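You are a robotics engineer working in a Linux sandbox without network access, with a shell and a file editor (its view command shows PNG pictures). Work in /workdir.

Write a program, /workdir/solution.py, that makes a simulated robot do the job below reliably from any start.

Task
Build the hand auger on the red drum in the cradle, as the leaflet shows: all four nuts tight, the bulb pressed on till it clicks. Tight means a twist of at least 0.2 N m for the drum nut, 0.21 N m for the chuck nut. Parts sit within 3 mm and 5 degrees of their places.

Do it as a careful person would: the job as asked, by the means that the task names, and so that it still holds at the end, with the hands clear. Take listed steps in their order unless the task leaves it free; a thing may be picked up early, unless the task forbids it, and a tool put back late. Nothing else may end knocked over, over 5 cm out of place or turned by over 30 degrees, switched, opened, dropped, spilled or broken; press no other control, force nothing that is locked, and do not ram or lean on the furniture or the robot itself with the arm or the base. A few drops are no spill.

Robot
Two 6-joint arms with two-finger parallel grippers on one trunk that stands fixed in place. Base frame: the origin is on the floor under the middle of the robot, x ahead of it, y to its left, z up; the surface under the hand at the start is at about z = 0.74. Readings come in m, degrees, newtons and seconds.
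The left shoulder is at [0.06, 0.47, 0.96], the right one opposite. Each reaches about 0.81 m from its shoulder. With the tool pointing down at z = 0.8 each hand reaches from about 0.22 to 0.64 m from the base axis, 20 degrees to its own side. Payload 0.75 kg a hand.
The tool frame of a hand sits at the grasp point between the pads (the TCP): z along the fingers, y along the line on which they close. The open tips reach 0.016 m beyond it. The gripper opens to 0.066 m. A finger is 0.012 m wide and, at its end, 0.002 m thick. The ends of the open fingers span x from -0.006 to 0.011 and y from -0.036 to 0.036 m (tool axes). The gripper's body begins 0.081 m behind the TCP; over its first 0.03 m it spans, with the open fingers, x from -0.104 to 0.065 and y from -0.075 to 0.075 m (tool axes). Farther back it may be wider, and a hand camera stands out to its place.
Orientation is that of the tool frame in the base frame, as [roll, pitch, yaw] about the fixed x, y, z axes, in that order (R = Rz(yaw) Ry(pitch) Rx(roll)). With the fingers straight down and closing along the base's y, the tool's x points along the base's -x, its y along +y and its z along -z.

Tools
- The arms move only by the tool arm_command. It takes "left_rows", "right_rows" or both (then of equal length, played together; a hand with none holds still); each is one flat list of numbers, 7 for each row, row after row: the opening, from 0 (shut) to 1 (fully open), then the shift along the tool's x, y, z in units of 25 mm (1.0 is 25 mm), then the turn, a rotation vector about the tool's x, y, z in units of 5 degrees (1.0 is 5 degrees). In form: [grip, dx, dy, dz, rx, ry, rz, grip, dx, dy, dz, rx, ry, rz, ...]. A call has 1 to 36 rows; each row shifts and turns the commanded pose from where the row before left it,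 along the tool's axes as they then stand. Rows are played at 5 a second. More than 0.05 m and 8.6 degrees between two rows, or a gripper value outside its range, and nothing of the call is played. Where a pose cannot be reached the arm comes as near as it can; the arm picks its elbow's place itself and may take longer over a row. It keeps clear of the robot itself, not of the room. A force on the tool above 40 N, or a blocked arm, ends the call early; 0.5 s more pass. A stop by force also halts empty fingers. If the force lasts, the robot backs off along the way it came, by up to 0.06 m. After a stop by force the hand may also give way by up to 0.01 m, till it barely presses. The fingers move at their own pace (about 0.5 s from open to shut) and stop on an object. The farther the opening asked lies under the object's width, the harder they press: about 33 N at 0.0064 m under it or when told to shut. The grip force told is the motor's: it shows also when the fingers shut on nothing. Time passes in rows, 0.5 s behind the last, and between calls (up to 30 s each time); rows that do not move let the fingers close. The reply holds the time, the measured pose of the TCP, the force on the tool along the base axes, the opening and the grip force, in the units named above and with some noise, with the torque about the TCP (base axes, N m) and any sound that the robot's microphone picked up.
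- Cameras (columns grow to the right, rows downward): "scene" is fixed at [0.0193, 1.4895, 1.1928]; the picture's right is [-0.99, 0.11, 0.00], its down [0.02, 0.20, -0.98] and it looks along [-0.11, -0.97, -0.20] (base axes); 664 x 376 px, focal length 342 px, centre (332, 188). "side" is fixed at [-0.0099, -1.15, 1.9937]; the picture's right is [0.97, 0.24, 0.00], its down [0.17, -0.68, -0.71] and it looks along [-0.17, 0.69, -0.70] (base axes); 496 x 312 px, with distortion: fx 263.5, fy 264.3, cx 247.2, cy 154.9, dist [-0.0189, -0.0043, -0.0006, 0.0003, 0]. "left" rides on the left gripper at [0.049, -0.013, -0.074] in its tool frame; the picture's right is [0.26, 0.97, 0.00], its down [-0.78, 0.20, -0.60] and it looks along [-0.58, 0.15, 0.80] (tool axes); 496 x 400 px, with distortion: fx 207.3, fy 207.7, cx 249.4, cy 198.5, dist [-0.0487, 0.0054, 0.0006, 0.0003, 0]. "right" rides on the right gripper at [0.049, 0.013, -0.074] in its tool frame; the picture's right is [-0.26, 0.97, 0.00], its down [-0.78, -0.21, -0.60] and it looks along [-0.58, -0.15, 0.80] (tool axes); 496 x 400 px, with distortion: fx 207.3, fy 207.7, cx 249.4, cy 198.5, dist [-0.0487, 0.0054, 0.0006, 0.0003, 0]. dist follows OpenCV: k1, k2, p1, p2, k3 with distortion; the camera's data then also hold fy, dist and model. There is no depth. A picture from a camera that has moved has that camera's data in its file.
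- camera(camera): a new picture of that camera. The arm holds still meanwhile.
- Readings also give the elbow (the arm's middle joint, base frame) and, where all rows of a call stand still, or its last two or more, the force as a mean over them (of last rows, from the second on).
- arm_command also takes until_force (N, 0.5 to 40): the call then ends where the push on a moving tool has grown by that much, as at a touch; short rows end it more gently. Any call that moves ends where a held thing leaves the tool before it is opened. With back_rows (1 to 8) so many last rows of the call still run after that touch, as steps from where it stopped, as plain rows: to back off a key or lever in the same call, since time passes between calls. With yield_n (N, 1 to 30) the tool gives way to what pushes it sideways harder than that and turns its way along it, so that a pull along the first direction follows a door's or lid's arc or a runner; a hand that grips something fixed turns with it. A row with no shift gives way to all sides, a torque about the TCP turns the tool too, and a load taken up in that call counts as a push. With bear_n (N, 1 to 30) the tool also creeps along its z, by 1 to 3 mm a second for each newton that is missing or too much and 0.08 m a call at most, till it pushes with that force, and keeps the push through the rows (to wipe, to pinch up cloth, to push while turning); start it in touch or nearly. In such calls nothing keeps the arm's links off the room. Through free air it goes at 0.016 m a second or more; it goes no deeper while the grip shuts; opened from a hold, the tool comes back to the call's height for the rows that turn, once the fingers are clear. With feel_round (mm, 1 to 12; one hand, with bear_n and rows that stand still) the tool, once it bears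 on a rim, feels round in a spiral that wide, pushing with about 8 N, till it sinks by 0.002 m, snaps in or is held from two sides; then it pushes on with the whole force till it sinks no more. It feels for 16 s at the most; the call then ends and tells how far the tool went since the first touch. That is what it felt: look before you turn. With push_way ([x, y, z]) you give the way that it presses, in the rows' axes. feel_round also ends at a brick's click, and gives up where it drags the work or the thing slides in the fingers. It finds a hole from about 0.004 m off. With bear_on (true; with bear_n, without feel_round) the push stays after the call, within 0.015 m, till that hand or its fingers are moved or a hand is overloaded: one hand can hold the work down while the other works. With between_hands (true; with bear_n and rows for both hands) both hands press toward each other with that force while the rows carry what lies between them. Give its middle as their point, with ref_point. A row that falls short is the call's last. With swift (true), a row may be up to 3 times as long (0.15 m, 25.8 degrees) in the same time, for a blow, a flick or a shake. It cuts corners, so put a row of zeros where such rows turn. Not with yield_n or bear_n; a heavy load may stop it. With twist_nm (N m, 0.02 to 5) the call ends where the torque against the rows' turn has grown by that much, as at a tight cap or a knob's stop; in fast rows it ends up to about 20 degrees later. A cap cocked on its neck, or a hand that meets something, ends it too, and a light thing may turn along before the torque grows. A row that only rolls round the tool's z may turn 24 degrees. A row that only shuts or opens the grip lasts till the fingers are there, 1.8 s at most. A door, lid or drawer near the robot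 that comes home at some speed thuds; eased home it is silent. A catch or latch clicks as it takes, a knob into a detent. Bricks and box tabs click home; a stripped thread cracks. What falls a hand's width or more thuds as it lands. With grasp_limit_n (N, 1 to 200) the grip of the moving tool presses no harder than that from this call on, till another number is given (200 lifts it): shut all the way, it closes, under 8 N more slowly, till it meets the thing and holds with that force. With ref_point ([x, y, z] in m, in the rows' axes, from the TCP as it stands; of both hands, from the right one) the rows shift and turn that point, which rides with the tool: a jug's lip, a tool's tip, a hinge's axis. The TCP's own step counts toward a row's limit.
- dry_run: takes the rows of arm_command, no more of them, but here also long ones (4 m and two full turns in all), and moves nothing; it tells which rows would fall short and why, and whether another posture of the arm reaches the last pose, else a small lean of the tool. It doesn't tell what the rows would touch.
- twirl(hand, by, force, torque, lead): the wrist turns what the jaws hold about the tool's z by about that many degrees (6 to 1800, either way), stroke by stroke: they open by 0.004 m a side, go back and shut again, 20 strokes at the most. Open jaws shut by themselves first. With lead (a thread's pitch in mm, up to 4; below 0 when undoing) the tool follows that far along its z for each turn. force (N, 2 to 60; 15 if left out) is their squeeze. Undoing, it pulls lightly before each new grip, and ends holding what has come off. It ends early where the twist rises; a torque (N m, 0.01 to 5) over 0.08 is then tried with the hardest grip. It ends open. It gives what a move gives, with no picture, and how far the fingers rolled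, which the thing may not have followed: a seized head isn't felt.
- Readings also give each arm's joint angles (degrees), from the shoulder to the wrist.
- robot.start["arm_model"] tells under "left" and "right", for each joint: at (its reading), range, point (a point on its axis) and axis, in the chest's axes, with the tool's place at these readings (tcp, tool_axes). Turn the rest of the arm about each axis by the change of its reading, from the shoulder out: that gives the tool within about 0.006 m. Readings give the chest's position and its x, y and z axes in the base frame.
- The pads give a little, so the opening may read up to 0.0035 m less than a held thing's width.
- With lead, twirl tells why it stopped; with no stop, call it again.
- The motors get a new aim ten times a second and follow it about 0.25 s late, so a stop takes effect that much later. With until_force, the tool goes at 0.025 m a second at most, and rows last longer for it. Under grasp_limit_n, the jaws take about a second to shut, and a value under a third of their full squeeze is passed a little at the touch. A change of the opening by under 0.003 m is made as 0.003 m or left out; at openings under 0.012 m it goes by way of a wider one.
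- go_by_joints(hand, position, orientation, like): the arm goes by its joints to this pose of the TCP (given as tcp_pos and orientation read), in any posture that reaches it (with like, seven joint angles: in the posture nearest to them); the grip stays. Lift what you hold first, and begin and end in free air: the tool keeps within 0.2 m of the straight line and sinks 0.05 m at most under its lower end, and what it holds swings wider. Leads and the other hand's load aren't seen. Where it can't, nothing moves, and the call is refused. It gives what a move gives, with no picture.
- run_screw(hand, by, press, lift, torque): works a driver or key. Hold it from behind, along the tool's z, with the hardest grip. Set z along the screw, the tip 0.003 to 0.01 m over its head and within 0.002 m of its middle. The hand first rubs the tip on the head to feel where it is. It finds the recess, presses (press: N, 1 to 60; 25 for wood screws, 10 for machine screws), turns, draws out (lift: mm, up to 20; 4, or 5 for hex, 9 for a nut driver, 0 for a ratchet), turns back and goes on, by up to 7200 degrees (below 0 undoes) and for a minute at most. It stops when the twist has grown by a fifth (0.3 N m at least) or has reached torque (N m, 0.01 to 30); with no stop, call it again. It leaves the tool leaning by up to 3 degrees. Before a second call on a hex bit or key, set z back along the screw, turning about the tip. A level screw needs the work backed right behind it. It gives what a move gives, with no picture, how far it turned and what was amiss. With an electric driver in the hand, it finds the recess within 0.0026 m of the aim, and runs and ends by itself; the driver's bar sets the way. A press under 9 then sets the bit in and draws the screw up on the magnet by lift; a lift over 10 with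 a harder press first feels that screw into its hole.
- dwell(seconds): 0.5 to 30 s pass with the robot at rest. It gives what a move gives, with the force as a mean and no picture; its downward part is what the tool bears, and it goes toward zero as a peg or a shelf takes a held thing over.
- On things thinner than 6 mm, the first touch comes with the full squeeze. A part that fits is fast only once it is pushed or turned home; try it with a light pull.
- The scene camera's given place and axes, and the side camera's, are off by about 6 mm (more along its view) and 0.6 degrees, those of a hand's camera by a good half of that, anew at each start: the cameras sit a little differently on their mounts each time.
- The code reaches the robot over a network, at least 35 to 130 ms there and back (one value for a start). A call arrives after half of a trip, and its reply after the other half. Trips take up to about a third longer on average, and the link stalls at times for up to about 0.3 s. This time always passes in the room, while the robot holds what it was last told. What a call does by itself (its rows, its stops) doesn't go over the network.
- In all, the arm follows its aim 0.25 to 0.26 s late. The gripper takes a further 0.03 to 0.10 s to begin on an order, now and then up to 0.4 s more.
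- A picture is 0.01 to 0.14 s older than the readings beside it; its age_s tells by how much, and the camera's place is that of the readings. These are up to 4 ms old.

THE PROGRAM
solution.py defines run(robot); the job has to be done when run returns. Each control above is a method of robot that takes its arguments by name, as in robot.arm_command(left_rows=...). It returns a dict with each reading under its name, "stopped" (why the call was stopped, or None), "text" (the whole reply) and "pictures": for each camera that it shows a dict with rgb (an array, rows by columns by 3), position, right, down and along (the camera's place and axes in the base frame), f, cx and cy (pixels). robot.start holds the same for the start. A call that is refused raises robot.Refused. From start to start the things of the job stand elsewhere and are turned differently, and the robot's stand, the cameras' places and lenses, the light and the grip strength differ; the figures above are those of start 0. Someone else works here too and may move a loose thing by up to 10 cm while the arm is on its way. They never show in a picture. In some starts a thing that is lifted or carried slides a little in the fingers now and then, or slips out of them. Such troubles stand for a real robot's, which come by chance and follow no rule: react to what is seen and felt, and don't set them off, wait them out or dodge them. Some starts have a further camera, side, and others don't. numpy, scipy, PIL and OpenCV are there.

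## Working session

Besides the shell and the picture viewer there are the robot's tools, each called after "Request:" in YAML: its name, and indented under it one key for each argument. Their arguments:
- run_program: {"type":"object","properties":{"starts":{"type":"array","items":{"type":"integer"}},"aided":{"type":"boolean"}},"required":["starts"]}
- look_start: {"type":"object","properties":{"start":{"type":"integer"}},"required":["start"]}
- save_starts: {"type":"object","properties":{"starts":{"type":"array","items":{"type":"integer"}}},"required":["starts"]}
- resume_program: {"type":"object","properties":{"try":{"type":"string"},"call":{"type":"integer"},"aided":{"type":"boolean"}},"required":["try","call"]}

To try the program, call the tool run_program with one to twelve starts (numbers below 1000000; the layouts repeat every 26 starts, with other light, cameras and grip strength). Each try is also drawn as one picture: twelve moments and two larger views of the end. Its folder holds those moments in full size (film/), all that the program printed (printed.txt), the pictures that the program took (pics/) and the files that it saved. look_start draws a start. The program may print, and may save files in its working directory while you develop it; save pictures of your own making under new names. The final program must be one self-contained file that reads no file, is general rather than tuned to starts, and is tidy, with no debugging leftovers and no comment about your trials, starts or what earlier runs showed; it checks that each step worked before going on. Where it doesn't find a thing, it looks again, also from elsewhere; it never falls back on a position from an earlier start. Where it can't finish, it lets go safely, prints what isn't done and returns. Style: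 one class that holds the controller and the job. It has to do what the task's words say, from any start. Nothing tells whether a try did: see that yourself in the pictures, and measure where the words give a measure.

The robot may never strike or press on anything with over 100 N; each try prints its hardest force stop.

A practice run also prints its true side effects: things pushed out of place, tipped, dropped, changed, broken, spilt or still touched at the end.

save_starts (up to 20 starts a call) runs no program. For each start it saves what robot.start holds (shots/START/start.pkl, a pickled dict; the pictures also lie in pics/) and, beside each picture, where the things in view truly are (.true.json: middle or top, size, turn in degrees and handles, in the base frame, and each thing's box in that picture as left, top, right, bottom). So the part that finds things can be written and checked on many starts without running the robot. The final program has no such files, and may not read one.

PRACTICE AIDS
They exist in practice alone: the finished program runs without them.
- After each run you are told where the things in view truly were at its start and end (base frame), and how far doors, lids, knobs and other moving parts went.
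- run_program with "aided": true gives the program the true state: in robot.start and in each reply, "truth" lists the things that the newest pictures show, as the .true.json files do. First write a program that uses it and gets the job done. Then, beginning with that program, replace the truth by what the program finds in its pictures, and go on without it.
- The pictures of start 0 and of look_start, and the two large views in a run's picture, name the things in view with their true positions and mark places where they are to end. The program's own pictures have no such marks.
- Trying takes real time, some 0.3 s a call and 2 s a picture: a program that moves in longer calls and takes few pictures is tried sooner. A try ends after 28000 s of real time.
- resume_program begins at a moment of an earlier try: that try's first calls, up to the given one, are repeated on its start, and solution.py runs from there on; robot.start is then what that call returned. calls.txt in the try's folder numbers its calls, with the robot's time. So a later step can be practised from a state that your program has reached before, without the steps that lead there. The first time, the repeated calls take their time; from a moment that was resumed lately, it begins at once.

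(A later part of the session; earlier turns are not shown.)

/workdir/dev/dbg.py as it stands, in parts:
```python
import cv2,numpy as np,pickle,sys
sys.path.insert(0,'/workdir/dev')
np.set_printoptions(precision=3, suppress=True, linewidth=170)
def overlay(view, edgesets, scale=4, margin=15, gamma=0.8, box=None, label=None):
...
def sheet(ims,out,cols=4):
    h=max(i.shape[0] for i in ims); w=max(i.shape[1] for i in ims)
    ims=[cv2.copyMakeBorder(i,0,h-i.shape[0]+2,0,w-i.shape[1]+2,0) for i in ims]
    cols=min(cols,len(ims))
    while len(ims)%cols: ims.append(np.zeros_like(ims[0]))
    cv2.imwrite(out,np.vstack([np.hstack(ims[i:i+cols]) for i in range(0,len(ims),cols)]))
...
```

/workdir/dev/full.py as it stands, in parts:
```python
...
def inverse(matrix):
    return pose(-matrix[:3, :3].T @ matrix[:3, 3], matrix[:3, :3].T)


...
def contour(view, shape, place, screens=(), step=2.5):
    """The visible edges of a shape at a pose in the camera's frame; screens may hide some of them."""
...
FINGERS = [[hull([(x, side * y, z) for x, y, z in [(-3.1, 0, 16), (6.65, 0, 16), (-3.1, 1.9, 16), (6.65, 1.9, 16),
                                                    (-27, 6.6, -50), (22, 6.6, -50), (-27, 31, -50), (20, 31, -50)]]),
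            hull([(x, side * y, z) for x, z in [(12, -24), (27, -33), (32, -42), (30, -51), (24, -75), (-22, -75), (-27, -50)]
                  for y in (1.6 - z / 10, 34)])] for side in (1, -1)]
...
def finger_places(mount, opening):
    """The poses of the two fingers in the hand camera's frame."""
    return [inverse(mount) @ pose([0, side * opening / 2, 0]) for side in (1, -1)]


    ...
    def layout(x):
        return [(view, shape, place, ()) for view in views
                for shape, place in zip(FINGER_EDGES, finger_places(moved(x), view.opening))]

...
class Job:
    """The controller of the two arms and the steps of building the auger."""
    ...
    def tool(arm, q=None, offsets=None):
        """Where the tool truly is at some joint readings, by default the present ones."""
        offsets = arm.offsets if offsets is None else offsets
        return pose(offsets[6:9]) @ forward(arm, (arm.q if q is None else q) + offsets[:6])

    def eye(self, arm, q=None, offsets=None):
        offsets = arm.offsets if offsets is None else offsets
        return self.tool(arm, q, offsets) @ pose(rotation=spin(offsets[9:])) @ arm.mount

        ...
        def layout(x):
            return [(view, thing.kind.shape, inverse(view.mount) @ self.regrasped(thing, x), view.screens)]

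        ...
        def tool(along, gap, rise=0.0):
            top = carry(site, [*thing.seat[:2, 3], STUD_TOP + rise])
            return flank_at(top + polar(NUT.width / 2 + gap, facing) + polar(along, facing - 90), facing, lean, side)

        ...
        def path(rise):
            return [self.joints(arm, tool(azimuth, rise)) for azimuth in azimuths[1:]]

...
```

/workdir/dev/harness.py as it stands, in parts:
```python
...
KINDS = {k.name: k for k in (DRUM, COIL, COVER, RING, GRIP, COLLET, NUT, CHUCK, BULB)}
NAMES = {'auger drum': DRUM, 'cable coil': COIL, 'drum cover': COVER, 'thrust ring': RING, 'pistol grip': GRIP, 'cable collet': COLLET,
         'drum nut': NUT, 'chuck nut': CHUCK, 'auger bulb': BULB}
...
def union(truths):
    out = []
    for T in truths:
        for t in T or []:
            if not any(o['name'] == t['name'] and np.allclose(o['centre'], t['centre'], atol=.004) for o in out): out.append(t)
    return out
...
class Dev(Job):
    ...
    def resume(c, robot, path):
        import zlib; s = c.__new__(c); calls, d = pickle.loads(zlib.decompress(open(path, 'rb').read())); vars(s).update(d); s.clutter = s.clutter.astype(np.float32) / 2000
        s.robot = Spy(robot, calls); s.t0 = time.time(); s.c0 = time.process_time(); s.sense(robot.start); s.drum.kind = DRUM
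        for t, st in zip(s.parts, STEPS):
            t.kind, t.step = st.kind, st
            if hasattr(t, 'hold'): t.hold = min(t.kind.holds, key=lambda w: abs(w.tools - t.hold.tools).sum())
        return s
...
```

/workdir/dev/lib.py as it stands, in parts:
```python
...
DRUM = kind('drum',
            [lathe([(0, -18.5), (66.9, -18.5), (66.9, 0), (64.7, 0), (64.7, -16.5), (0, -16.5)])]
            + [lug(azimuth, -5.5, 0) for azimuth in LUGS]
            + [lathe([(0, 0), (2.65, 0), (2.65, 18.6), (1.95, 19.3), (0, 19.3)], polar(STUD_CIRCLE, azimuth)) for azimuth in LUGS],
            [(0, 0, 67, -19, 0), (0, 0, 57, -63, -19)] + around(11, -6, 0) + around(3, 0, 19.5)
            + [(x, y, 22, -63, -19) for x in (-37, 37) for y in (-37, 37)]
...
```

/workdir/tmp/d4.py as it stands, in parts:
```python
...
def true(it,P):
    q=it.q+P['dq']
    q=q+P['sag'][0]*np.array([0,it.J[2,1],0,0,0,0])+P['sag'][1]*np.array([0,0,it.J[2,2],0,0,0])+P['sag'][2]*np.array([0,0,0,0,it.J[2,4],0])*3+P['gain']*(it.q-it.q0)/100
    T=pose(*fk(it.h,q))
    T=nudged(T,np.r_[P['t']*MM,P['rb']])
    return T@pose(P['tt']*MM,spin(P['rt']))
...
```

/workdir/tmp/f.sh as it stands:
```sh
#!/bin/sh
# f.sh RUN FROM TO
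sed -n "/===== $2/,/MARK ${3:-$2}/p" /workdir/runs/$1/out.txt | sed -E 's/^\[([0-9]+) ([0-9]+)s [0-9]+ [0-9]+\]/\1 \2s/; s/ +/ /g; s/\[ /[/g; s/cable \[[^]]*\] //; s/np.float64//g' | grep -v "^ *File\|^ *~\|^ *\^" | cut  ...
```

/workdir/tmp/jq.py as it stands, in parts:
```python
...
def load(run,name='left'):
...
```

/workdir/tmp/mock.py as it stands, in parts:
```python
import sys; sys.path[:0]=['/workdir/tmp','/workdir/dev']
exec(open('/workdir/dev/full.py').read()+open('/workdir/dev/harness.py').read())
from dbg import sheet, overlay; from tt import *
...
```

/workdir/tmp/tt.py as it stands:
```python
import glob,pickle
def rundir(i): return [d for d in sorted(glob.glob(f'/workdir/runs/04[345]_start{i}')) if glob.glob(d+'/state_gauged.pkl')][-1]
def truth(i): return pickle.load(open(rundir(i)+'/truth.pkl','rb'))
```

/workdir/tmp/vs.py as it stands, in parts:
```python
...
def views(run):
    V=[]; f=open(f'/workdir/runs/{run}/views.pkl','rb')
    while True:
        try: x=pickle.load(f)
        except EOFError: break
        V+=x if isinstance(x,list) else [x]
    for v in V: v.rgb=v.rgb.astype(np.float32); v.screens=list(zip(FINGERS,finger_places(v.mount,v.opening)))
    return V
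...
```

View /workdir/runs/048_start29/film.png

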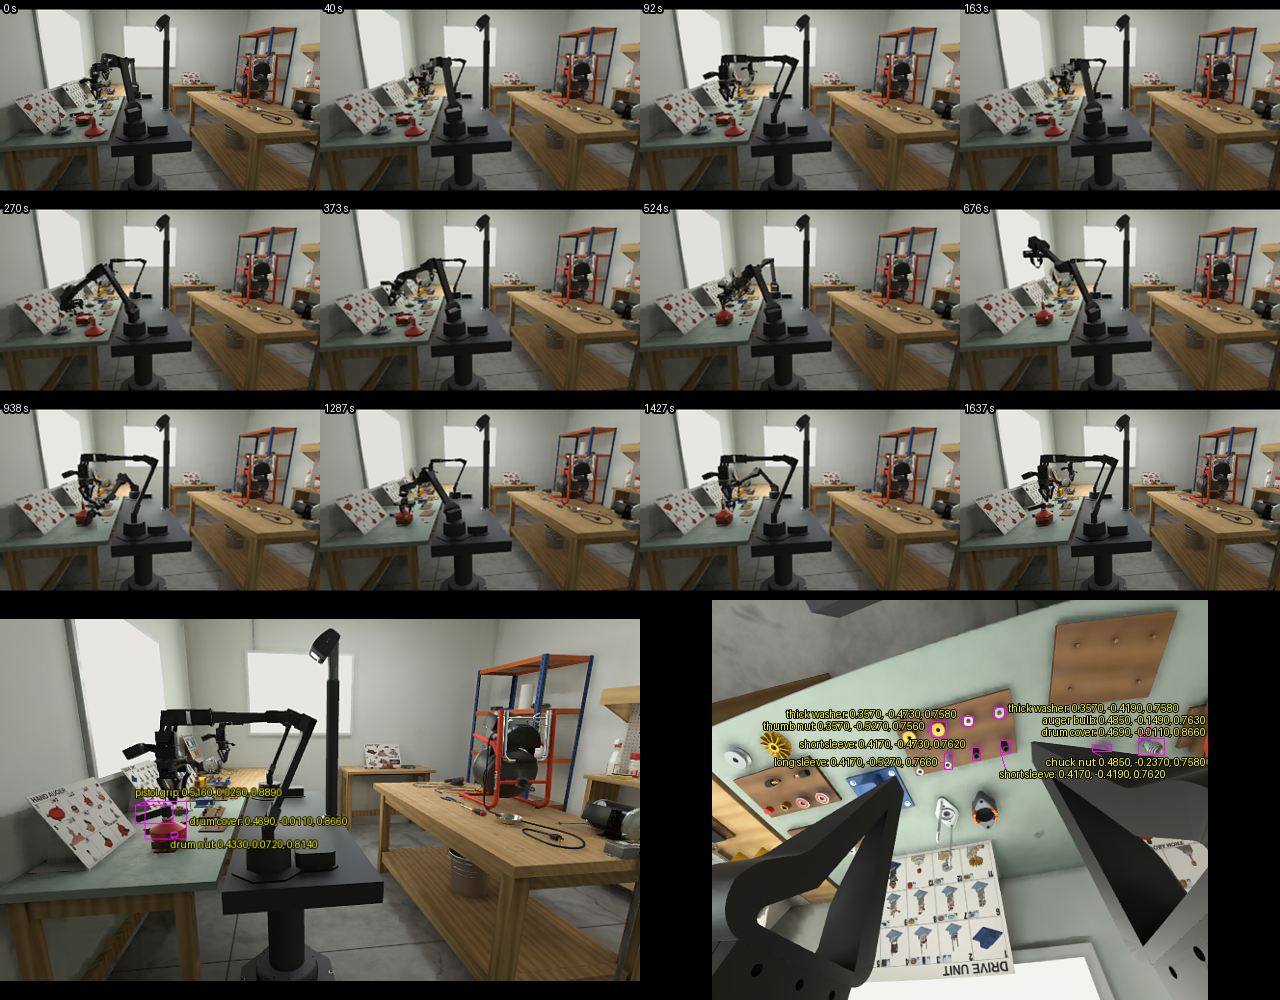

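```bash
cd /workdir; cat > tmp/ny.py <<'E'
import pickle, numpy as np, sys
for run in sys.argv[1:]:
    L=pickle.load(open(f'/workdir/runs/{run}/log.pkl','rb'))
    seq={0:[],1:[],2:[],3:[]}; cy=None; c0=None
    for e in L:
        T=e['r'].get('truth')
        if e['name']!='camera' or not T: continue
        for t in T:
            if t['name']=='auger drum' and c0 is None: c0=np.array(t['centre'][:2])-[.012,0]
        for t in T:
            if t['name']=='drum cover' and t['centre'][2]>.8: cy=(t['yaw']+30)%60-30; cy=(cy-30+30)%60-30
        for t in T:
            if t['name']=='drum nut' and .805<t['centre'][2]<.823 and c0 is not None:
                d=np.array(t['centre'][:2])-c0; k=int(round(np.degrees(np.arctan2(d[1],d[0]))/120))%3
                it=(e['tag'][:2],round(t['centre'][2]*1000),int(t['yaw']),cy)
                if not seq[k] or seq[k][-1][1:3]!=it[1:3]: seq[k].append(it)
            if t['name']=='chuck nut' and .92<t['centre'][2]<.945 and e['tag'][:2]>='15':
                it=(e['tag'][:2],round(t['centre'][2]*1000),int(t['yaw']),cy)
                if not seq[3] or seq[3][-1][1:3]!=it[1:3]: seq[3].append(it)
    print(run)
    for k in seq: print('  ',k,' '.join(f'{a}:{z}/{y}({c if c is None else int(c)})' for a,z,y,c in seq[k]))
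E
python3 tmp/ny.py 048_start6 048_start26 048_start28 048_start29 048_start35 048_start39; python3 - <<'E'
import json,glob
for i in range(26):
    for f in sorted(glob.glob(f'/workdir/shots/{i}/pics/*.true.json')):
        T=json.load(open(f)); T=T if isinstance(T,list) else T.get('things',T)
        d=[t for t in T if t['name']=='auger drum']
        if d: print(i,round(d[0]['centre'][0]-.012,3),d[0]['centre'][1],end=' | '); break
E
```

```text
048_start6
   0 05:820/82(0) 06:814/77(-2) 07:814/78(0) 08:814/77(-1) 08:814/59(-1) 08:814/58(-1) 10:814/54(-2) 14:814/55(-2)
   1 06:820/151(-2) 07:814/147(0) 08:814/146(-1) 09:814/145(-1) 09:814/128(-2) 09:814/125(-2)
   2 07:820/-138(0) 10:814/-144(-2) 10:814/-167(-2)
   3 15:938/-126(-1) 16:932/-178(-2)
048_start26
   0 05:820/-2(0) 06:814/-8(-2) 07:814/-6(0) 08:814/-17(0) 08:814/-22(-2) 08:814/-24(-1) 09:814/-26(-1) 09:814/-27(-2)
   1 06:820/153(-2) 07:814/143(0) 08:814/142(-2) 08:814/143(-1) 09:814/134(-2) 09:814/133(-2) 10:814/132(-2)
   2 07:820/101(0) 08:814/97(0) 08:814/96(-2) 10:814/95(-2) 10:814/82(-2) 10:814/74(-2) 11:814/73(-2)
   3 15:938/39(-2) 16:932/-11(-2)
048_start28
   0 05:820/-55(1) 06:814/-58(-2) 07:814/-57(0) 08:814/-63(-2) 08:814/-64(-2) 08:814/-76(-1) 08:814/-77(-1)
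   1 06:820/175(-1) 07:814/168(0) 09:814/167(-2) 09:814/153(-2) 09:814/152(-2) 11:814/151(-2) 15:814/152(-1) 16:814/151(-2)
   2 07:820/38(0) 08:814/32(0) 08:814/31(-2) 08:814/32(-1) 08:814/31(-1) 10:814/28(-2) 10:814/27(0) 10:814/25(0) 10:814/23(0) 10:814/19(-2) 10:814/20(0) 10:814/18(-1) 10:814/10(-2) 15:814/11(-1) 16:814/10(-2)
   3 15:938/-130(-1) 16:932/171(-2)
048_start29
   0 05:820/-113(1) 06:814/-123(-2) 06:814/-122(-1) 07:814/-123(-2) 08:814/-121(0) 08:820/-132(-1) 08:814/-131(0) 09:814/-143(-2) 09:814/-142(-1) 09:814/-143(-2) 10:814/-141(0) 10:814/-142(-1) 11:814/-141(0)
   1 06:820/15(-1) 07:814/8(-2) 09:814/-7(-1) 09:814/-13(-2) 10:814/-15(-2) 11:814/-13(0)
   2 07:820/-40(-1) 08:814/-44(0) 08:815/-46(-1) 08:814/-45(0) 10:814/-46(-2) 10:814/-47(0) 10:814/-63(0) 10:814/-69(-1)
   3 
048_start35
   0 05:820/38(0) 06:814/36(-2) 08:814/37(0) 08:814/23(0) 08:814/15(0) 11:814/13(-2)
   1 06:820/116(-1) 07:814/111(-1) 08:814/112(0) 08:814/113(0) 09:814/98(-1) 09:814/96(-1) 10:814/95(-1) 10:814/94(-2) 14:814/95(-1)
   2 07:820/-130(-1) 08:814/-134(0) 08:814/-133(0) 09:814/-134(-1) 10:814/-151(-2) 10:814/-157(-2)
   3 15:938/-45(-1) 16:932/-103(-1)
048_start39
   0 05:820/-138(0) 06:814/-141(-2) 08:814/-139(0) 08:814/-156(0) 08:814/-164(-2) 09:814/-165(-1) 10:814/-164(0) 10:814/-163(0)
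   1 06:820/76(-2) 07:814/69(-2) 08:814/71(0) 08:814/70(0) 08:814/69(-2) 09:814/70(-1) 09:814/52(-1) 09:814/49(-2) 10:814/47(-2) 10:814/49(0)
   2 07:820/-48(-2) 08:814/-50(0) 08:814/-51(-2) 09:814/-50(-1) 09:814/-51(-1) 10:814/-56(0) 10:814/-59(0) 10:814/-61(0) 10:814/-62(0) 10:814/-63(0) 10:814/-64(0) 10:814/-65(0)
   3 
0 0.526 0.1 | 1 0.526 0.15 | 2 0.525 0.1 | 3 0.476 0.0 | 4 0.526 0.1 | 5 0.425 0.15 | 6 0.476 0.2 | 7 0.475 0.1 | 8 0.476 0.1 | 9 0.476 0.15 | 10 0.476 -0.1 | 11 0.475 0.2 | 12 0.476 0.1 | 13 0.476 0.05 | 14 0.526 0.2 | 16 0.525 0.05 | 17 0.526 0.1 | 18 0.475 0.15 | 19 0.475 0.0 | 20 0.476 0.0 | 21 0.526 0.05 | 22 0.526 0.15 | 23 0.476 0.05 | 24 0.476 0.0 | 25 0.576 0.0 | 
```

```bash
cd /workdir; for r in 043 044 048; do for d in runs/${r}_start*; do echo -n "$(basename $d) $(stat -c %y $d/solution.py | cut -c12-19)-$(stat -c %y $d/out.txt | cut -c12-19) $(tail -1 $d/out.txt | cut -c1-30) | "; done; echo; done; df -h /workdir | tail -1; du -sh runs; nproc; free -m
```

```text
043_start0 10:15:38-10:17:12 [76 123s 92 9] end | 043_start1 10:16:06-10:17:29 [68 110s 82 7] end | 043_start2 10:16:05-10:17:34 [73 114s 88 9] end | 043_start3 10:16:05-10:17:44 [77 133s 97 9] end | 043_start4 10:16:05-10:17:34 [73 120s 87 9] end | 043_start5 10:15:40-10:16:21 [42 56s 40 1] end | 043_start6 10:15:38-10:17:02 [68 116s 82 7] end | 043_start7 10:15:37-10:17:08 [74 123s 89 10] end | 043_start8 10:16:33-10:17:58 [74 121s 84 8] end | 
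044_start10 10:19:07-10:20:57 [82 125s 109 10] end | 044_start11 10:18:39-10:20:19 [70 117s 98 7] end | 044_start12 10:18:41-10:20:26 [75 121s 104 9] end | 044_start13 10:18:39-10:20:22 [74 122s 101 9] end | 044_start14 10:19:06-10:20:41 [68 113s 94 8] end | 044_start15 10:19:08-10:20:54 [74 119s 105 9] end | 044_start16 10:18:42-10:20:19 [72 116s 96 7] end | 044_start17 10:19:44-10:21:26 [76 129s 101 10] end | 044_start18 10:19:06-10:20:49 [74 120s 102 9] end | 044_start19 10:19:41-10:21:24 [77 127s 102 11] end | 044_start20 10:19:45-10:21:26 [76 130s 100 10] end | 044_start9 10:19:45-10:21:25 [74 125s 99 10] end | 
048_start26 12:54:58-13:38:25 [1024 2006s 2599 230] end | 048_start28 12:55:39-13:46:28 [1173 2525s 3043 227] end | 048_start29 12:55:38-13:31:37 [742 1637s 2153 314] end | 048_start35 12:54:58-13:35:21 [929 1790s 2414 213] end | 048_start39 12:54:59-13:33:54 [815 1815s 2327 202] end | 048_start6 12:54:59-13:37:46 [952 1944s 2559 285] end | 
/dev/vda        252G  7.5G   74G  10% /
4.3G	runs
2
               total        used        free      shared  buff/cache   available
Mem:            3984         353        3641          13         226        3631
Swap:              0           0           0
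```

```bash
cd /workdir; sh tmp/f.sh 048_start6 00 07 190 | grep -v MARK | cut -c1-190 | grep -v "^ \[[0-9. -]*\]\]"
```

```text
0 0s ===== 00prepare
44 61s drum e[-15. 4. 1.] (array([460.8, 203.7, 803.7]), (-0.07)) 3
44 61s locate 12 coil 0.62 e[-15. 2. -2.] | cover 0.84 e[-13. 4. 6.] | nut 0.76 e[-13. 5. 4.] | nut 0.75 e[-16. 4. 1.] | nut 0.74 e[-13. 6. 2.] | ring 0.78 e[-16. 3. 2.] | grip 0.53 up90 e[-
70 153s locate 12 coil 0.62 e[-3. -0. -2.] | cover 0.92 e[-4. -2. 2.] | nut 0.79 e[-1. -0. -1.] | nut 0.79 e[-2. -1. 1.] | nut 0.76 e[-1. 0. -0.] | ring 0.86 e[-2. -0. 0.] | grip 0.47 e[-3. 
95 211s locate 24 coil 0.66 e[-4. -2. -0.] | cover 0.93 e[-4. -2. 1.] | nut 0.95 e[-1. -0. -1.] | nut 0.93 e[-2. -1. 1.] | nut 0.89 e[-2. 0. 0.] | ring 0.84 e[-2. -1. 2.] | grip 0.66 e[-4. -
95 211s ===== 01gather
95 211s ===== 02seat_coil coil
100 251s find coil moved [-0. 1. 1.] 0.62 e[-4. -1. 1.]
100 251s plan coil [577. 462. 741.] left cost 0.01 hold 0 tilt 25 az 5 direct
102 257s confirm True [1.4 -0.2 0.2] [0.66] e[-3. -1. 1.]
104 258s confirm True [-0.6 -0.4 0.6] [0.67 0.66] e[-4. -1. 2.]
108 264s grasp [0.5 -0.4 0.9] [-0.3 -0.3 0.1] 0.6 open 0.0056 33.3 lean [-1.8 -0.5] e[-4. -1. 2.]
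110 270s grasp [0.1 -0.2 1.1] [-0.5 0.1 0.2] 0.7 open 0.0056 33.0 lean [0.1 -0.2] e[-3. 1. 1.]
110 270s bring az -25 q [-33. 10. 87. -1. 58. -12.] turned -30
112 272s grasp [0.7 -0.1 1.4] [-0.1 -0.4 0. ] 0.72 open 0.0056 33.3 lean [-0.6 0.3] e[-3. 0. -1.]
118 281s lower [0.5 0.4 0.2] -> [-1.8 -0.6 -2.4] foot z -20.6 F [-2.4, 1.9, -0.3]
123 289s inspect [-0.3 0.3 -0.6] [-0.2 0.2 -0.2] [0.89 0.85 0.7 ] seat -19.1 ([0.475, 0.2, 0.882], 82.0, 0)
123 289s ===== 03gather
123 289s ===== 04seat_cover cover
127 307s find cover moved [90. 26. 3.] 0.9 e[-7. -1. 4.]
127 307s plan cover [447. 430. 744.] left cost 0.75 hold 0 tilt 45 az -157 direct
130 328s confirm True [6.2 0.2 -0.7] [0.84] e[-1. -1. 4.]
132 330s confirm True [-0.3 -0.2 -0.5] [0.83 0.85] e[-1. -1. 3.]
137 336s grasp [0.3 -0.1 -0.2] [-0.5 0.3 -0.2] 0.87 open 0.0239 32.8 lean [-0.2 0.1] e[-1. -1. 3.]
140 347s grasp [4.6 -0.3 4.7] [0.8 0.2 0.9] 0.71 open 0.0239 33.2 lean [0.4 -0.3] e[-2. -0. 5.]
142 357s grasp [0.4 0.1 -0.2] [-0.1 -0.1 -0.2] 0.74 open 0.0239 32.7 lean [-0.5 0.4] e[-3. 0. 4.]
142 357s bring az -64 q [-20. 2. 88. -40. 58. 52.] turned -120
145 368s grasp [0. -0. -0.1] [0.4 -0. 0.4] 0.69 open 0.0239 32.6 lean [0.1 -0.2] e[-4. 0. 3.]
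147 368s inspect [-0.6 -0.1 3. ] [-0.1 -0. -0.4] part [0. 0. 0.] [0.1 -0. 0.1] wit [-0.9 -1.1 2.5] [0. 0. 0.7 0.61 0.82 0.79]
164 397s lower [-0.5 0.2 0.2] -> [0.5 -0.2 -0.4] foot z 78.4 F [1.6, 0.0, 3.0]
167 401s lower [-0.5 0.2 0.2] -> [-0.7 0.5 -0.1] foot z 38.1 F [1.5, 0.4, 3.0]
169 402s grasp [0. 0. -0.1] [0.1 0. 0.1] 0.73 open 0.0239 33.5 lean [-0.1 -0.2] e[-3. -0. 4.]
171 402s inspect [1.3 0.6 0.8] [0. 0.1 -0.4] part [-0. 0. 0.] [-0.1 0. -0.1] wit [0.7 -0.7 1.9] [0. 0.8 0.73 0.65 0.64 0.74]
178 415s lower [-0.3 0.9 -0.6] -> [-1.4 1.2 -10.4] foot z 21.7 F [2.0, 1.7, 9.0]
180 417s grasp [0. -0. -0.] [0.1 0.2 0. ] 0.73 open 0.0239 33.0 lean [-0.3 -0.1] e[-3. -0. 4.]
182 417s inspect [-0.4 0.7 -0.6] [-0. 0.2 -0.4] part [-0. 0. -0.1] [-0.1 -0. -0.1] wit [-0.7 -0.6 -0.2] [0. 0.62 0.73 0.66 0.84 0.73]
189 430s lower [0.4 -0.8 -1.9] -> [-0.5 2.4 -11.7] foot z 21.6 F [-0.7, 2.0, 11.2]
191 432s grasp [0. 0. 0.1] [0.1 0.3 0. ] 0.72 open 0.0239 32.9 lean [0.2 -0.6] e[-3. -1. 4.]
193 432s inspect [-0.1 0.5 -0.9] [-0. 0. -0.6] part [0. -0. -0.] [-0. -0. -0.] wit [-0.2 -1.1 -0.5] [0. 0.8 0.72 0.62 0.79 0.72]
200 445s lower [-0.7 0. -2. ] -> [-1.6 2.1 -11.9] foot z 21.5 F [-1.6, 2.3, 11.0]
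202 446s grasp [-0.1 0. 0.2] [0. 0.2 -0. ] 0.7 open 0.0239 33.3 lean [0.2 -0.5] e[-3. 0. 3.]
204 446s inspect [-1. 1.6 -0.6] [-0. 0.1 -0.5] part [-0. -0. -0.2] [0. 0. -0.] wit [-0.5 0.1 -0.5] [0. 0.67 0.71 0.66 0.72 0.66]
208 456s lower [0.1 -0.1 -1.5] -> [-1.9 2.9 -11.7] foot z 21.7 F [-0.3, 1.8, 12.5]
210 458s grasp [0. -0. 0.1] [-0. 0.5 -0.1] 0.73 open 0.0239 33.2 lean [0.3 -0.5] e[-3. -0. 4.]
212 458s inspect [-0.2 0.2 -0.5] [-0.1 0. -0.8] part [0. 0. 0.] [-0.1 -0. -0. ] wit [-0.2 -1.1 -0.2] [0. 0.7 0.73 0.69 0.75 0.77]
219 471s lower [0. -0.8 -2.7] -> [-1.7 2.6 -11.5] foot z 21.5 F [-0.7, 2.1, 10.9]
221 472s grasp [-0.1 0. -0. ] [0.1 0.6 -0.1] 0.68 open 0.0239 33.0 lean [0.2 -0.6] e[-3. -0. 4.]
223 472s inspect [-0.6 0.8 -0.6] [-0.1 0.1 -0.4] part [-0. 0. -0.] [-0. -0. -0.] wit [-0.5 -0.2 -0.4] [0. 0.7 0.68 0.64 0.61 0.68]
230 486s lower [-0.2 0.5 -1.9] -> [-2.2 2.9 -11.6] foot z 21.6 F [-2.1, 3.6, 12.8]
230 486s TROUBLE the cover does not go on ['seat_cover', 'dock']
230 486s recover ['cover', None]
237 511s grasp [0. 0. 0.3] [0.1 0.7 -0. ] 0.7 open 0.0239 32.9 lean [1. 0.8] e[-2. -1. 5.]
237 511s bring az 83 q [-25. 25. 101. 40. 78. -130.] turned -120
240 518s lower [-0.2 0.5 -1.9] -> [-2.1 -0.3 -6. ] foot z -61.3 F [1.1, -2.8, 14.0]
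248 536s find cover moved [-0. 0. -1.] 0.93 e[-4. -1. 2.]
248 536s plan cover [453. 430. 742.] left cost 0.64 hold 0 tilt 45 az -157 direct
251 555s confirm True [3. 0.4 1.3] [0.86] e[-1. -1. 3.]
253 557s confirm True [-0. 0.1 -0.5] [0.84 0.82] e[-1. -1. 3.]
257 562s grasp [-0.6 -0.1 -0.8] [0.1 0.3 0.1] 0.87 open 0.0243 33.2 lean [0. 0.] e[-1. -0. 3.]
260 574s grasp [0. 0. 0.1] [0. -0. -0.] 0.84 open 0.0243 33.2 lean [-0. -0.3] e[-2. -0. 4.]
260 574s bring az 50 q [-49. 30. 50. 42. 104. -91.] turned -120
262 576s grasp [-0. -0. 0.] [0. 0. 0.] 0.84 open 0.0243 32.6 lean [-0.1 -0.1] e[-2. -1. 3.]
263 576s inspect [0. 0. 0.] [0. 0. 0.] part [-0. -0. 0.] [0. 0. 0.] [0. 0. 0.85]
280 604s lower [-0.4 0. -1.8] -> [-0.4 -0.5 0.6] foot z 74.4 F [1.4, 1.2, 1.9]
283 608s lower [-0.4 0. -1.8] -> [0.6 0.1 0.5] foot z 34.5 F [1.2, -2.1, 2.5]
285 609s grasp [-0. 0. -0.1] [0. 0. -0.1] 0.84 open 0.0243 33.0 lean [0.1 0.4] e[-2. -1. 4.]
286 609s inspect [0.5 -0.2 -0.4] [0. 0. 0.] part [0. 0. -0.] [0. -0. 0.] [0. 0.78 0.85]
290 617s lower [0.3 -0.1 -0.4] -> [-0. -0. -0.7] foot z 10.8 F [0.8, -2.0, 3.0]
292 620s lower [0.3 -0.1 -0.4] -> [-1.5 -0. -6.1] foot z 1.8 F [-0.5, -1.8, 9.7]
297 631s inspect [-0.5 0. -1.1] [-0.2 0.4 -0.3] [0.82 0.85 0.8 ] seat 1.3 ([0.469, 0.211, 0.866], 30.0, 0)
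297 631s ===== 05start_nut nut
301 641s find nut moved [-1. 1. 2.] 0.8 e[-2. 0. 2.]
301 641s plan nut [361. 156. 742.] left cost 0.59 hold 0 tilt 35 az 75 direct
303 650s confirm True [1.4 -1.3 -0.2] [0.93] e[-1. -1. 1.]
305 652s confirm True [0.2 0.4 -0.5] [0.9 0.92] e[-1. -0. 1.]
312 661s grasp [-0.1 -0.1 -0.4] [0. -0. -0.] 0.88 open 0.0238 33.6 lean [-0.1 -0.4] e[-0. 0. 2.]
315 674s grasp [0.3 -0. -0.4] [0.1 0.6 -0. ] 0.89 open 0.0238 33.3 lean [-0.1 -0.2] e[-1. -1. 3.]
315 674s bring az -120 q [-15. 56. 44. -39. 90. 105.] turned 165
317 675s grasp [0.1 -0. -0.1] [0. 0.3 -0. ] 0.9 open 0.0238 33.1 lean [-0.2 -0.4] e[-2. -1. 3.]
318 675s inspect [2.8 -0.9 2.8] [-0.2 -0. 0.2] part [0. 0. -0.1] [0. 0. -0.] [0.64 0. 0.89]
324 685s lower [-0.1 0.2 -0.1] -> [-0.3 0.5 -1.9] foot z 12.0 F [-1.3, 1.5, 5.5]
329 696s inspect [0.6 0.3 1.2] [-0.3 0.1 -0.5] [0.85 0.71 0.92] seat 9.6 ([0.558, 0.199, 0.82], 82.0, 0)
329 696s plan roll left [40.23 48. 1. ]
332 706s inspect [0. 0. 0.] [0. 0. 0.] [0. 0. 0.] seat 9.8 ([0.633, 0.175, 0.747], 179.0, 0)
356 792s lags [[1.9 1.1 3.2 3.9 4. 2.8 2.7 1.4 1.9 2.8 2.8 2.3 3.4 4.4 2.3 2.9]
358 795s ===== 06start_nut nut
362 810s find nut moved [-0. 0. 1.] 0.83 e[-2. -0. 2.]
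362 810s plan nut [631. 175. 742.] left cost 1.9 hold 0 tilt 35 az -85 direct
364 818s confirm True [1.3 -0.9 0.9] [0.87] e[-1. -1. 3.]
366 820s confirm True [0.1 -0.9 -1. ] [0.87 0.78] e[-1. -2. 2.]
373 828s grasp [0.1 -0.2 -0.8] [0.1 0.4 -0.1] 0.82 open 0.0236 33.2 lean [1.3 -0.5] e[-1. -1. 3.]
375 834s grasp [0.2 -0. -0.3] [0.1 0.1 -0.1] 0.89 open 0.0236 33.2 lean [-0.3 0.3] e[-2. -0. 1.]
375 834s bring az -110 q [-10. 25. 102. -44. 65. 118.] turned -25
377 835s grasp [0. 0. -0.1] [-0. 0.1 0. ] 0.86 open 0.0236 33.2 lean [-0.2 -0.2] e[-2. -1. 2.]
378 835s inspect [0.3 -0.1 1. ] [-0.1 -0. -2.2] part [0. -0. 0.] [-0. 0. 0.] [0.73 0. 0.85]
386 847s lower [-1. 0.6 -1.5] -> [0.1 0.3 -3. ] foot z 11.1 F [0.9, 1.8, 8.3]
389 851s TROUBLE the nut cannot be looked at ['start_nut', 'let_be', 'seated', 'view_work']
389 851s recover [None, None]
392 859s plan roll left [65.23 -44. -1. ]
394 862s inspect [2.4 -1.1 -0.7] [-0.1 -0. -1.3] [0.91 0. 1. ] seat 8.9 ([0.436, 0.272, 0.82], 151.0, 0)
416 940s lags [[2.1 2.4 1.7 1.9 1.2 1.8 1.5 2.1 0.7 1.6 1.1 1.3 1.3 3.2 4.5 3.8]
418 943s ===== 07start_nut nut
422 951s find nut moved [1. -1. -2.] 0.84 e[-1. -1. -1.]
422 951s plan nut [302. 189. 739.] left cost 0.3 hold 0 tilt 35 az 90 direct
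424 959s confirm True [-0. 0.6 1.9] [0.94] e[-1. -0. 1.]
426 961s confirm True [0. 0.1 -0.2] [0.93 0.92] e[-1. 0. 1.]
430 966s grasp [0. -0.1 -0.3] [0. 0.2 -0. ] 0.88 open 0.0236 32.5 lean [-0.4 0.5] e[-1. -0. 0.]
432 970s grasp [0. -0. 0.] [-0. -0. 0.] 0.87 open 0.0236 33.3 lean [0.2 -0.4] e[-1. -1. 2.]
432 970s bring az 75 q [-51. 53. 50. 23. 100. -130.] turned -15
434 971s grasp [0. -0. -0.1] [0. 0.2 -0. ] 0.85 open 0.0236 32.5 lean [0.2 -0.2] e[-1. -1. 2.]
435 971s inspect [1.5 -2.8 0.9] [-0.2 0. -0.2] part [0. 0. -0.1] [-0. 0. 0.] [0.81 0.58 0.88]
443 983s lower [0.3 0.1 0.1] -> [-0.5 -0.5 -2.8] foot z 11.2 F [2.4, -6.3, 9.9]
448 992s inspect [-0.9 -0.3 0.2] [-0.1 -0.2 0. ] [0.76 0.62 0.88] seat 10.8 ([0.434, 0.128, 0.82], -138.0, 0)
448 992s plan roll left [-129.77 -48. 1. ]
450 999s inspect [0.1 -2. -0.3] [-0.3 0.2 0. ] [0.69 0. 0.87] seat 10.7 ([0.434, 0.128, 0.82], -138.0, 0)
473 1085s lags [[0.4 1.1 -0. 0.9 0.2 1.6 1.2 1.2 2.2 1.9 1. 3.1 4.7 4.9 4.7 4.8]
```

```bash
cd /workdir; cat dev/dbg.py; cat > tmp/rp.py <<'E'
import sys; sys.path[:0]=['/workdir/tmp','/workdir/dev']
exec(open('/workdir/dev/full.py').read()+open('/workdir/dev/harness.py').read())
from dbg import overlay, sheet
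from tt import *
def load_views(run):
    V=[]; f=open(f'/workdir/runs/{run}/views.pkl','rb')
    while True:
        try: V.append(pickle.load(f))
        except EOFError: break
    return V
def ready(w):
    v=Bag(**vars(w)); v.rgb=w.rgb.astype(np.float32); v.screens=list(zip(FINGERS,finger_places(w.mount,w.opening))); v.mount=inverse(w.tool)@w.pose; return v
class Rb:
    Refused=Exception
def replay(run,state,C=None):
    r=Rb(); r.start=pickle.load(open(f'/workdir/shots/{int(run.split("start")[1])%26}/start.pkl','rb'))
    j=(C or Dev).resume(r,f'/workdir/runs/{run}/state_{state}.pkl'); j.V={v.n:v for v in load_views(run)}; j.queue=[]
    def look(arm):
        w=j.V[j.queue.pop(0)]; assert w.arm==arm.name; v=Bag(**vars(w)); v.rgb=w.rgb.astype(np.float32); v.arm=arm; arm.q=v.q; arm.opening=v.opening
        v.pose=j.eye(arm); v.mount=inverse(j.tool(arm))@v.pose; v.screens=list(zip(FINGERS,finger_places(arm.mount,arm.opening))); j.robot.truth=w.truth; return v
    j.look=look; return j
def arm_of(j,n): return next(a for a in j.arms if a.name==j.V[n].arm)
LAST={}
_fit=fit
def fit(layout,*a,**k):
    r=_fit(layout,*a,**k); r.items=layout(r.x); return r
def show(items,scale=480,label=None,margin=15):
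    out=[]
    for v in {id(i[0]):i[0] for i in items}.values():
        out.append(overlay(v,[contour(*i) for i in items if i[0] is v],scale,margin,label=label))
    return out
def believed(w,scale=1.0):
    v=ready(w); it=[]
    for n,p in w.things:
        if not (w.held and n==w.held[0] and n!='nut'): it.append((KINDS[n].shape,inverse(v.pose)@p))
    if w.held: it.append((KINDS[w.held[0]].shape,inverse(v.mount)@w.held[1]))
    return overlay(v,[contour(v,s,p,v.screens+[o for o in it if o[1] is not p]) for s,p in it],scale,label=f'{w.n} {w.tag}')
def gauged(i):
    run=rundir(i).split('/')[-1]; d=pickle.load(open(rundir(i)+'/state_gauged.pkl','rb'))[1]; V=load_views(run)
    j=Job.__new__(Job)
    for v in V:
        a=next(a for a in d['arms'] if a.name==v.arm); v.rgb=v.rgb.astype(np.float32); v.arm=a; v.pose=j.eye(a,v.q); v.mount=inverse(j.tool(a,v.q))@v.pose
        v.screens=list(zip(FINGERS,finger_places(a.mount,v.opening)))
    return V,d
PAL=np.array([(0,0,0),(150,200,150),(60,110,160),(0,0,255),(0,230,255),(90,40,40),(255,255,255)],np.uint8)
def lab_img(v): return cv2.rotate(PAL[v.labels],cv2.ROTATE_180)
E
cat > tmp/bv.py <<'E'
exec(open('/workdir/tmp/rp.py').read())
V={v.n:v for v in load_views(sys.argv[1])}; sc=float(sys.argv[2])
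sheet([believed(V[int(n)],sc) for n in sys.argv[3:]],'/workdir/tmp/v.png',int(3/sc+.01))
E
python3 tmp/bv.py 048_start6 1 137 140 142 170 171 259 2>&1 | tail -3; python3 - <<'E'
import pickle
L=pickle.load(open('/workdir/runs/048_start6/log.pkl','rb'))
for e in L:
    if e['name']=='camera' and 125<e['n']<300: print(e['n'],e['kw']['camera'],[(t['centre'],t['yaw'],t['tilt']) for t in e['r']['truth'] if t['name']=='drum cover'])
E
```

```text
import cv2,numpy as np,pickle,sys
sys.path.insert(0,'/workdir/dev')
np.set_printoptions(precision=3, suppress=True, linewidth=170)
def overlay(view, edgesets, scale=4, margin=15, gamma=0.8, box=None, label=None):
    pts=np.vstack([e.pixels for e in edgesets]) if edgesets else np.array([[0,0],[495,399.]])
    H,W=view.rgb.shape[:2]
    if len(pts)==0: pts=np.array([[0,0],[W-1,H-1.]])
    x0,y0=np.maximum(pts.min(0)-margin,0).astype(int); x1,y1=np.minimum(pts.max(0)+margin,[W,H]).astype(int)
    if box: x0,y0,x1,y1=box
    im=(255*(view.rgb[y0:y1,x0:x1,::-1]/255)**gamma).astype(np.uint8)
    if scale>20: scale=scale/max(im.shape[:2])
    im=cv2.resize(im,None,fx=scale,fy=scale,interpolation=cv2.INTER_CUBIC)
    for e in edgesets:
        for p,o in zip(e.pixels,e.outer):
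            q=((p-[x0,y0]+0.5)*scale-0.5)
            cv2.circle(im,tuple((q*16).round().astype(int)),16 if scale>2.5 else 8,(0,255,0) if o else (255,255,0),-1,cv2.LINE_AA,4)
    if W==496 and H==400: im=cv2.rotate(im,cv2.ROTATE_180)
    if label: cv2.putText(im,label,(3,12),0,0.45,(0,255,255),1)
    return im
def sheet(ims,out,cols=4):
    h=max(i.shape[0] for i in ims); w=max(i.shape[1] for i in ims)
    ims=[cv2.copyMakeBorder(i,0,h-i.shape[0]+2,0,w-i.shape[1]+2,0) for i in ims]
    cols=min(cols,len(ims))
    while len(ims)%cols: ims.append(np.zeros_like(ims[0]))
    cv2.imwrite(out,np.vstack([np.hstack(ims[i:i+cols]) for i in range(0,len(ims),cols)]))
def plot(series,w=380,h=280,title='',lines=True):
    im=np.full((h,w,3),255,np.uint8); P=np.vstack([np.c_[x,y] for x,y in series]); lo,hi=P.min(0),P.max(0); hi=np.maximum(hi,lo+1e-9)
    for k,(x,y) in enumerate(series):
        c=[(200,0,0),(0,0,220),(0,150,0),(0,140,200),(160,0,160),(0,0,0)][k%6]
        p=np.c_[10+(np.array(x)-lo[0])/(hi[0]-lo[0])*(w-20),h-10-(np.array(y)-lo[1])/(hi[1]-lo[1])*(h-40)].astype(np.int32)
        if lines: cv2.polylines(im,[p],False,c,1,cv2.LINE_AA)
        for q in p: cv2.circle(im,tuple(map(int,q)),2,c,-1)
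    cv2.putText(im,title+' x[%.2f,%.2f] y[%.2f,%.2f]'%(lo[0],hi[0],lo[1],hi[1]),(4,14),0,0.42,(0,0,0),1)
    return im
    sheet([believed(V[int(n)],sc) for n in sys.argv[3:]],'/workdir/tmp/v.png',int(3/sc+.01))
                    ~^^^^^^^^
KeyError: 259
127 left [([0.465, 0.437, 0.804], -63.0, 0)]
130 left [([0.465, 0.437, 0.804], -63.0, 0)]
132 left [([0.465, 0.437, 0.804], -63.0, 0)]
137 left [([0.464, 0.438, 0.835], -62.0, 0)]
140 left [([0.47, 0.19, 1.052], 153.0, 1)]
142 left [([0.466, 0.21, 1.065], 34.0, 1)]
145 left [([0.469, 0.21, 0.999], 34.0, 0)]
146 left [([0.468, 0.211, 0.998], 34.0, 1)]
147 right [([0.468, 0.211, 0.998], 34.0, 1)]
169 left [([0.468, 0.21, 0.89], 35.0, 1)]
170 left [([0.467, 0.21, 0.889], 35.0, 1)]
171 right [([0.467, 0.21, 0.889], 35.0, 1)]
180 left [([0.47, 0.211, 0.894], 34.0, 0)]
181 left [([0.47, 0.211, 0.895], 34.0, 0)]
182 right [([0.47, 0.211, 0.895], 34.0, 0)]
191 left [([0.466, 0.212, 0.889], 34.0, 1)]
192 left [([0.467, 0.211, 0.89], 34.0, 1)]
193 right [([0.467, 0.211, 0.89], 34.0, 1)]
202 left [([0.468, 0.211, 0.891], 34.0, 1)]
203 left [([0.468, 0.21, 0.892], 34.0, 1)]
204 right [([0.468, 0.21, 0.892], 34.0, 1)]
210 left [([0.467, 0.213, 0.888], 35.0, 1)]
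211 left [([0.467, 0.213, 0.889], 35.0, 1)]
212 right [([0.467, 0.213, 0.889], 35.0, 1)]
221 left [([0.468, 0.211, 0.89], 34.0, 1)]
222 left [([0.468, 0.21, 0.892], 34.0, 1)]
223 right [([0.468, 0.21, 0.892], 34.0, 1)]
237 left [([0.454, 0.419, 0.84], -178.0, 1)]
246 left [([0.458, 0.42, 0.804], -178.0, 0)]
248 left [([0.458, 0.42, 0.804], -178.0, 0)]
251 left [([0.458, 0.42, 0.804], -178.0, 0)]
253 left [([0.458, 0.42, 0.804], -178.0, 0)]
257 left [([0.459, 0.42, 0.834], -177.0, 0)]
260 left [([0.467, 0.209, 1.059], 30.0, 1)]
262 left [([0.468, 0.213, 1.0], 30.0, 0)]
263 left [([0.468, 0.213, 1.0], 30.0, 0)]
285 left [([0.468, 0.211, 0.89], 30.0, 0)]
286 left [([0.468, 0.211, 0.89], 30.0, 0)]
297 left [([0.469, 0.211, 0.866], 30.0, 0)]
299 left [([0.469, 0.211, 0.866], 30.0, 0)]
```

```bash
cd /workdir; python3 tmp/bv.py 048_start6 1 137 140 142 170 171 260 2>&1 | tail -3
```

```text
(no output)
```

View /workdir/tmp/v.png

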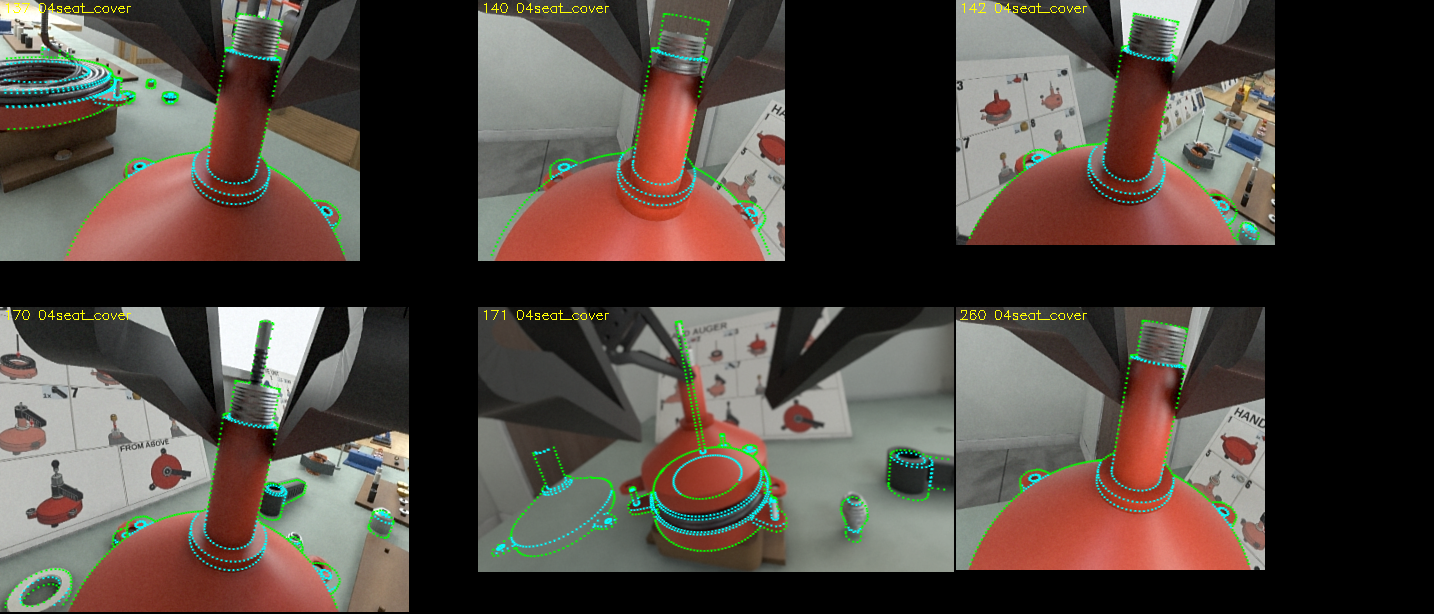

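```bash
cd /workdir; cat tmp/tt.py | head -40; cat > tmp/odd.py <<'E'
exec(open('/workdir/tmp/rp.py').read())
for i in range(26):
    V=load_views(rundir(i).split('/')[-1]); T=union([v.truth for v in V])
    P=[t for t in T if t['name'] in NAMES]
    print(i,' '.join(f"{NAMES[t['name']].name}({t['centre'][0]*1000:.0f},{t['centre'][1]*1000:.0f})"+(f"[tilt{t['tilt']} z{t['centre'][2]}]" if t['tilt']>3 else '')+(f"[z{t['foot_top_z'][0]}]" if t['tilt']<=3 and t['foot_top_z'][0]>.743 and NAMES[t['name']] is not DRUM else '') for t in P))
E
python3 tmp/odd.py
```

```text
import glob,pickle
def rundir(i): return [d for d in sorted(glob.glob(f'/workdir/runs/04[345]_start{i}')) if glob.glob(d+'/state_gauged.pkl')][-1]
def truth(i): return pickle.load(open(rundir(i)+'/truth.pkl','rb'))
0 coil(625,358) cover(421,311) ring(614,204) grip(591,-93) collet(393,27) nut(321,-46) nut(661,-163) nut(530,-211) chuck(319,-193) bulb(412,-236) drum(538,100)
1 coil(616,353) cover(421,361) ring(462,-199) grip(592,-63) collet(543,-157) nut(648,72) nut(391,-172) nut(336,-197) chuck(406,197) bulb(396,95) drum(538,150)
2 coil(640,359) cover(421,311) ring(393,120) grip(537,-121) collet(356,19) nut(405,4) nut(402,59) nut(457,-246) chuck(545,-257) bulb(362,-251) drum(537,100)
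3 coil(584,179) cover(349,228) ring(615,-79) grip(594,-179) collet(341,-49) nut(337,66) nut(353,-201)[tilt4 z0.757] nut(468,-320) chuck(484,-237) bulb(485,-150) drum(488,0)
4 coil(582,264) cover(404,321) grip(603,-148) collet(360,114) nut(396,63) nut(333,-176)[tilt15 z0.749] nut(313,-113) chuck(306,-43) bulb(501,-148) drum(538,100) ring(604,96)
5 coil(529,358) cover(330,414) ring(499,17) grip(571,177) collet(297,1) nut(312,96) nut(286,-140) chuck(499,-168) bulb(384,22)[z0.749] drum(437,150) nut(278,218)
6 coil(581,463) cover(371,411) ring(620,252) grip(553,-77) collet(288,107) nut(303,190) nut(363,156) chuck(393,-144) drum(488,200) nut(633,175) bulb(480,53)
7 coil(584,302) cover(369,315) ring(627,87) grip(565,-82) collet(361,58) nut(308,137) nut(656,-111) nut(465,-65) chuck(312,-55)[z0.749] bulb(345,5) drum(487,100)
8 coil(567,314) cover(339,320) ring(322,149) grip(636,67) collet(438,-256)[tilt90 z0.748] nut(305,-239) nut(421,-199)[z0.749] nut(347,88) chuck(560,-65) bulb(642,-48) drum(488,100)
9 coil(573,381) cover(363,387) ring(503,257) grip(551,-72) collet(312,201) nut(307,138) nut(299,-44)[z0.749] nut(458,40) chuck(325,63) bulb(276,85) coil(496,421) drum(488,150)
10 coil(579,143) cover(363,145) ring(594,-119) grip(565,-301) collet(299,-381)[tilt90 z0.748] nut(279,-113) nut(465,-340) nut(317,-42) chuck(472,-281) bulb(356,-451) drum(488,-100)
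11 coil(557,374) cover(359,418) ring(616,114) grip(552,-105) nut(377,153) nut(285,-121) nut(459,-41) chuck(299,184) bulb(503,50) drum(487,200) collet(603,210)
12 coil(570,310) cover(381,344) ring(468,-25) grip(619,134) collet(462,-123) nut(346,125) nut(293,-230) nut(468,-25)[tilt77 z0.752] chuck(311,-77)[z0.749] bulb(285,129) drum(488,100)
13 coil(579,308) cover(357,276) ring(303,36) grip(623,-241) collet(369,23) nut(464,-152)[z0.749] nut(498,-315) nut(602,-102) chuck(291,-266) bulb(307,-178) drum(488,50)
14 coil(631,380) cover(444,430) ring(613,98) grip(635,-46) collet(535,-158) nut(303,-22) nut(394,55)[z0.749] nut(449,-159) chuck(391,185) bulb(662,242) drum(538,200)
15 coil(575,281) cover(356,376) ring(534,-85) grip(699,-129) collet(562,-208) nut(374,76) nut(325,105) chuck(366,164) bulb(613,62) drum(487,100) nut(528,-21)
16 coil(611,325) cover(404,257) ring(343,63) grip(544,-124) collet(328,-145) nut(419,-148)[z0.749] nut(385,-295) nut(583,-243) chuck(420,34) bulb(384,130) drum(537,50)
17 coil(606,293) cover(403,356) ring(354,179) grip(635,-116) collet(521,-69) nut(354,21) nut(523,-147) nut(379,98) chuck(661,121) bulb(365,-250) drum(538,100)
18 coil(563,362) cover(373,396) ring(339,218) grip(613,206) collet(567,-27) nut(278,60) nut(353,-194) chuck(519,12) bulb(270,-88) drum(487,150) nut(448,0)
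19 coil(564,251) cover(372,220) ring(523,105) grip(511,-195) nut(601,-134) nut(369,-9) nut(267,-290) chuck(617,-257) bulb(318,-359) drum(487,0) collet(431,-260)[z0.749]
20 coil(542,186) cover(338,220) ring(578,-315) grip(513,-165) collet(702,-265) nut(425,-172) nut(391,-332) chuck(283,-344) bulb(322,-73) drum(488,0) nut(352,64)
21 coil(578,294) cover(359,271) ring(553,154) grip(616,-114) collet(493,-239) nut(503,-133) nut(379,39) nut(366,-26) chuck(334,-303) bulb(310,-117) drum(538,50)
22 coil(615,335) cover(398,361) ring(512,-19) grip(621,-141) collet(393,195) nut(362,66) nut(424,-197) nut(362,-199) chuck(550,-131) bulb(323,-82) drum(538,150)
23 coil(563,284) cover(373,236) ring(607,-166) grip(540,-282) collet(364,51) nut(536,-112) nut(464,-173) nut(406,-286) chuck(350,108) bulb(325,6) drum(488,50)
24 coil(554,212) cover(343,231) ring(350,61) grip(482,-181) collet(461,-323) nut(359,-227)[z0.749] nut(616,-74) nut(345,-342) chuck(286,-40) bulb(365,-69) drum(488,0)
25 coil(674,179) cover(484,197) ring(405,1) grip(723,-228) collet(478,-65) nut(617,-267) nut(458,56) chuck(549,-240)[tilt90 z0.756] bulb(433,-355) drum(588,0) nut(477,-20)
```

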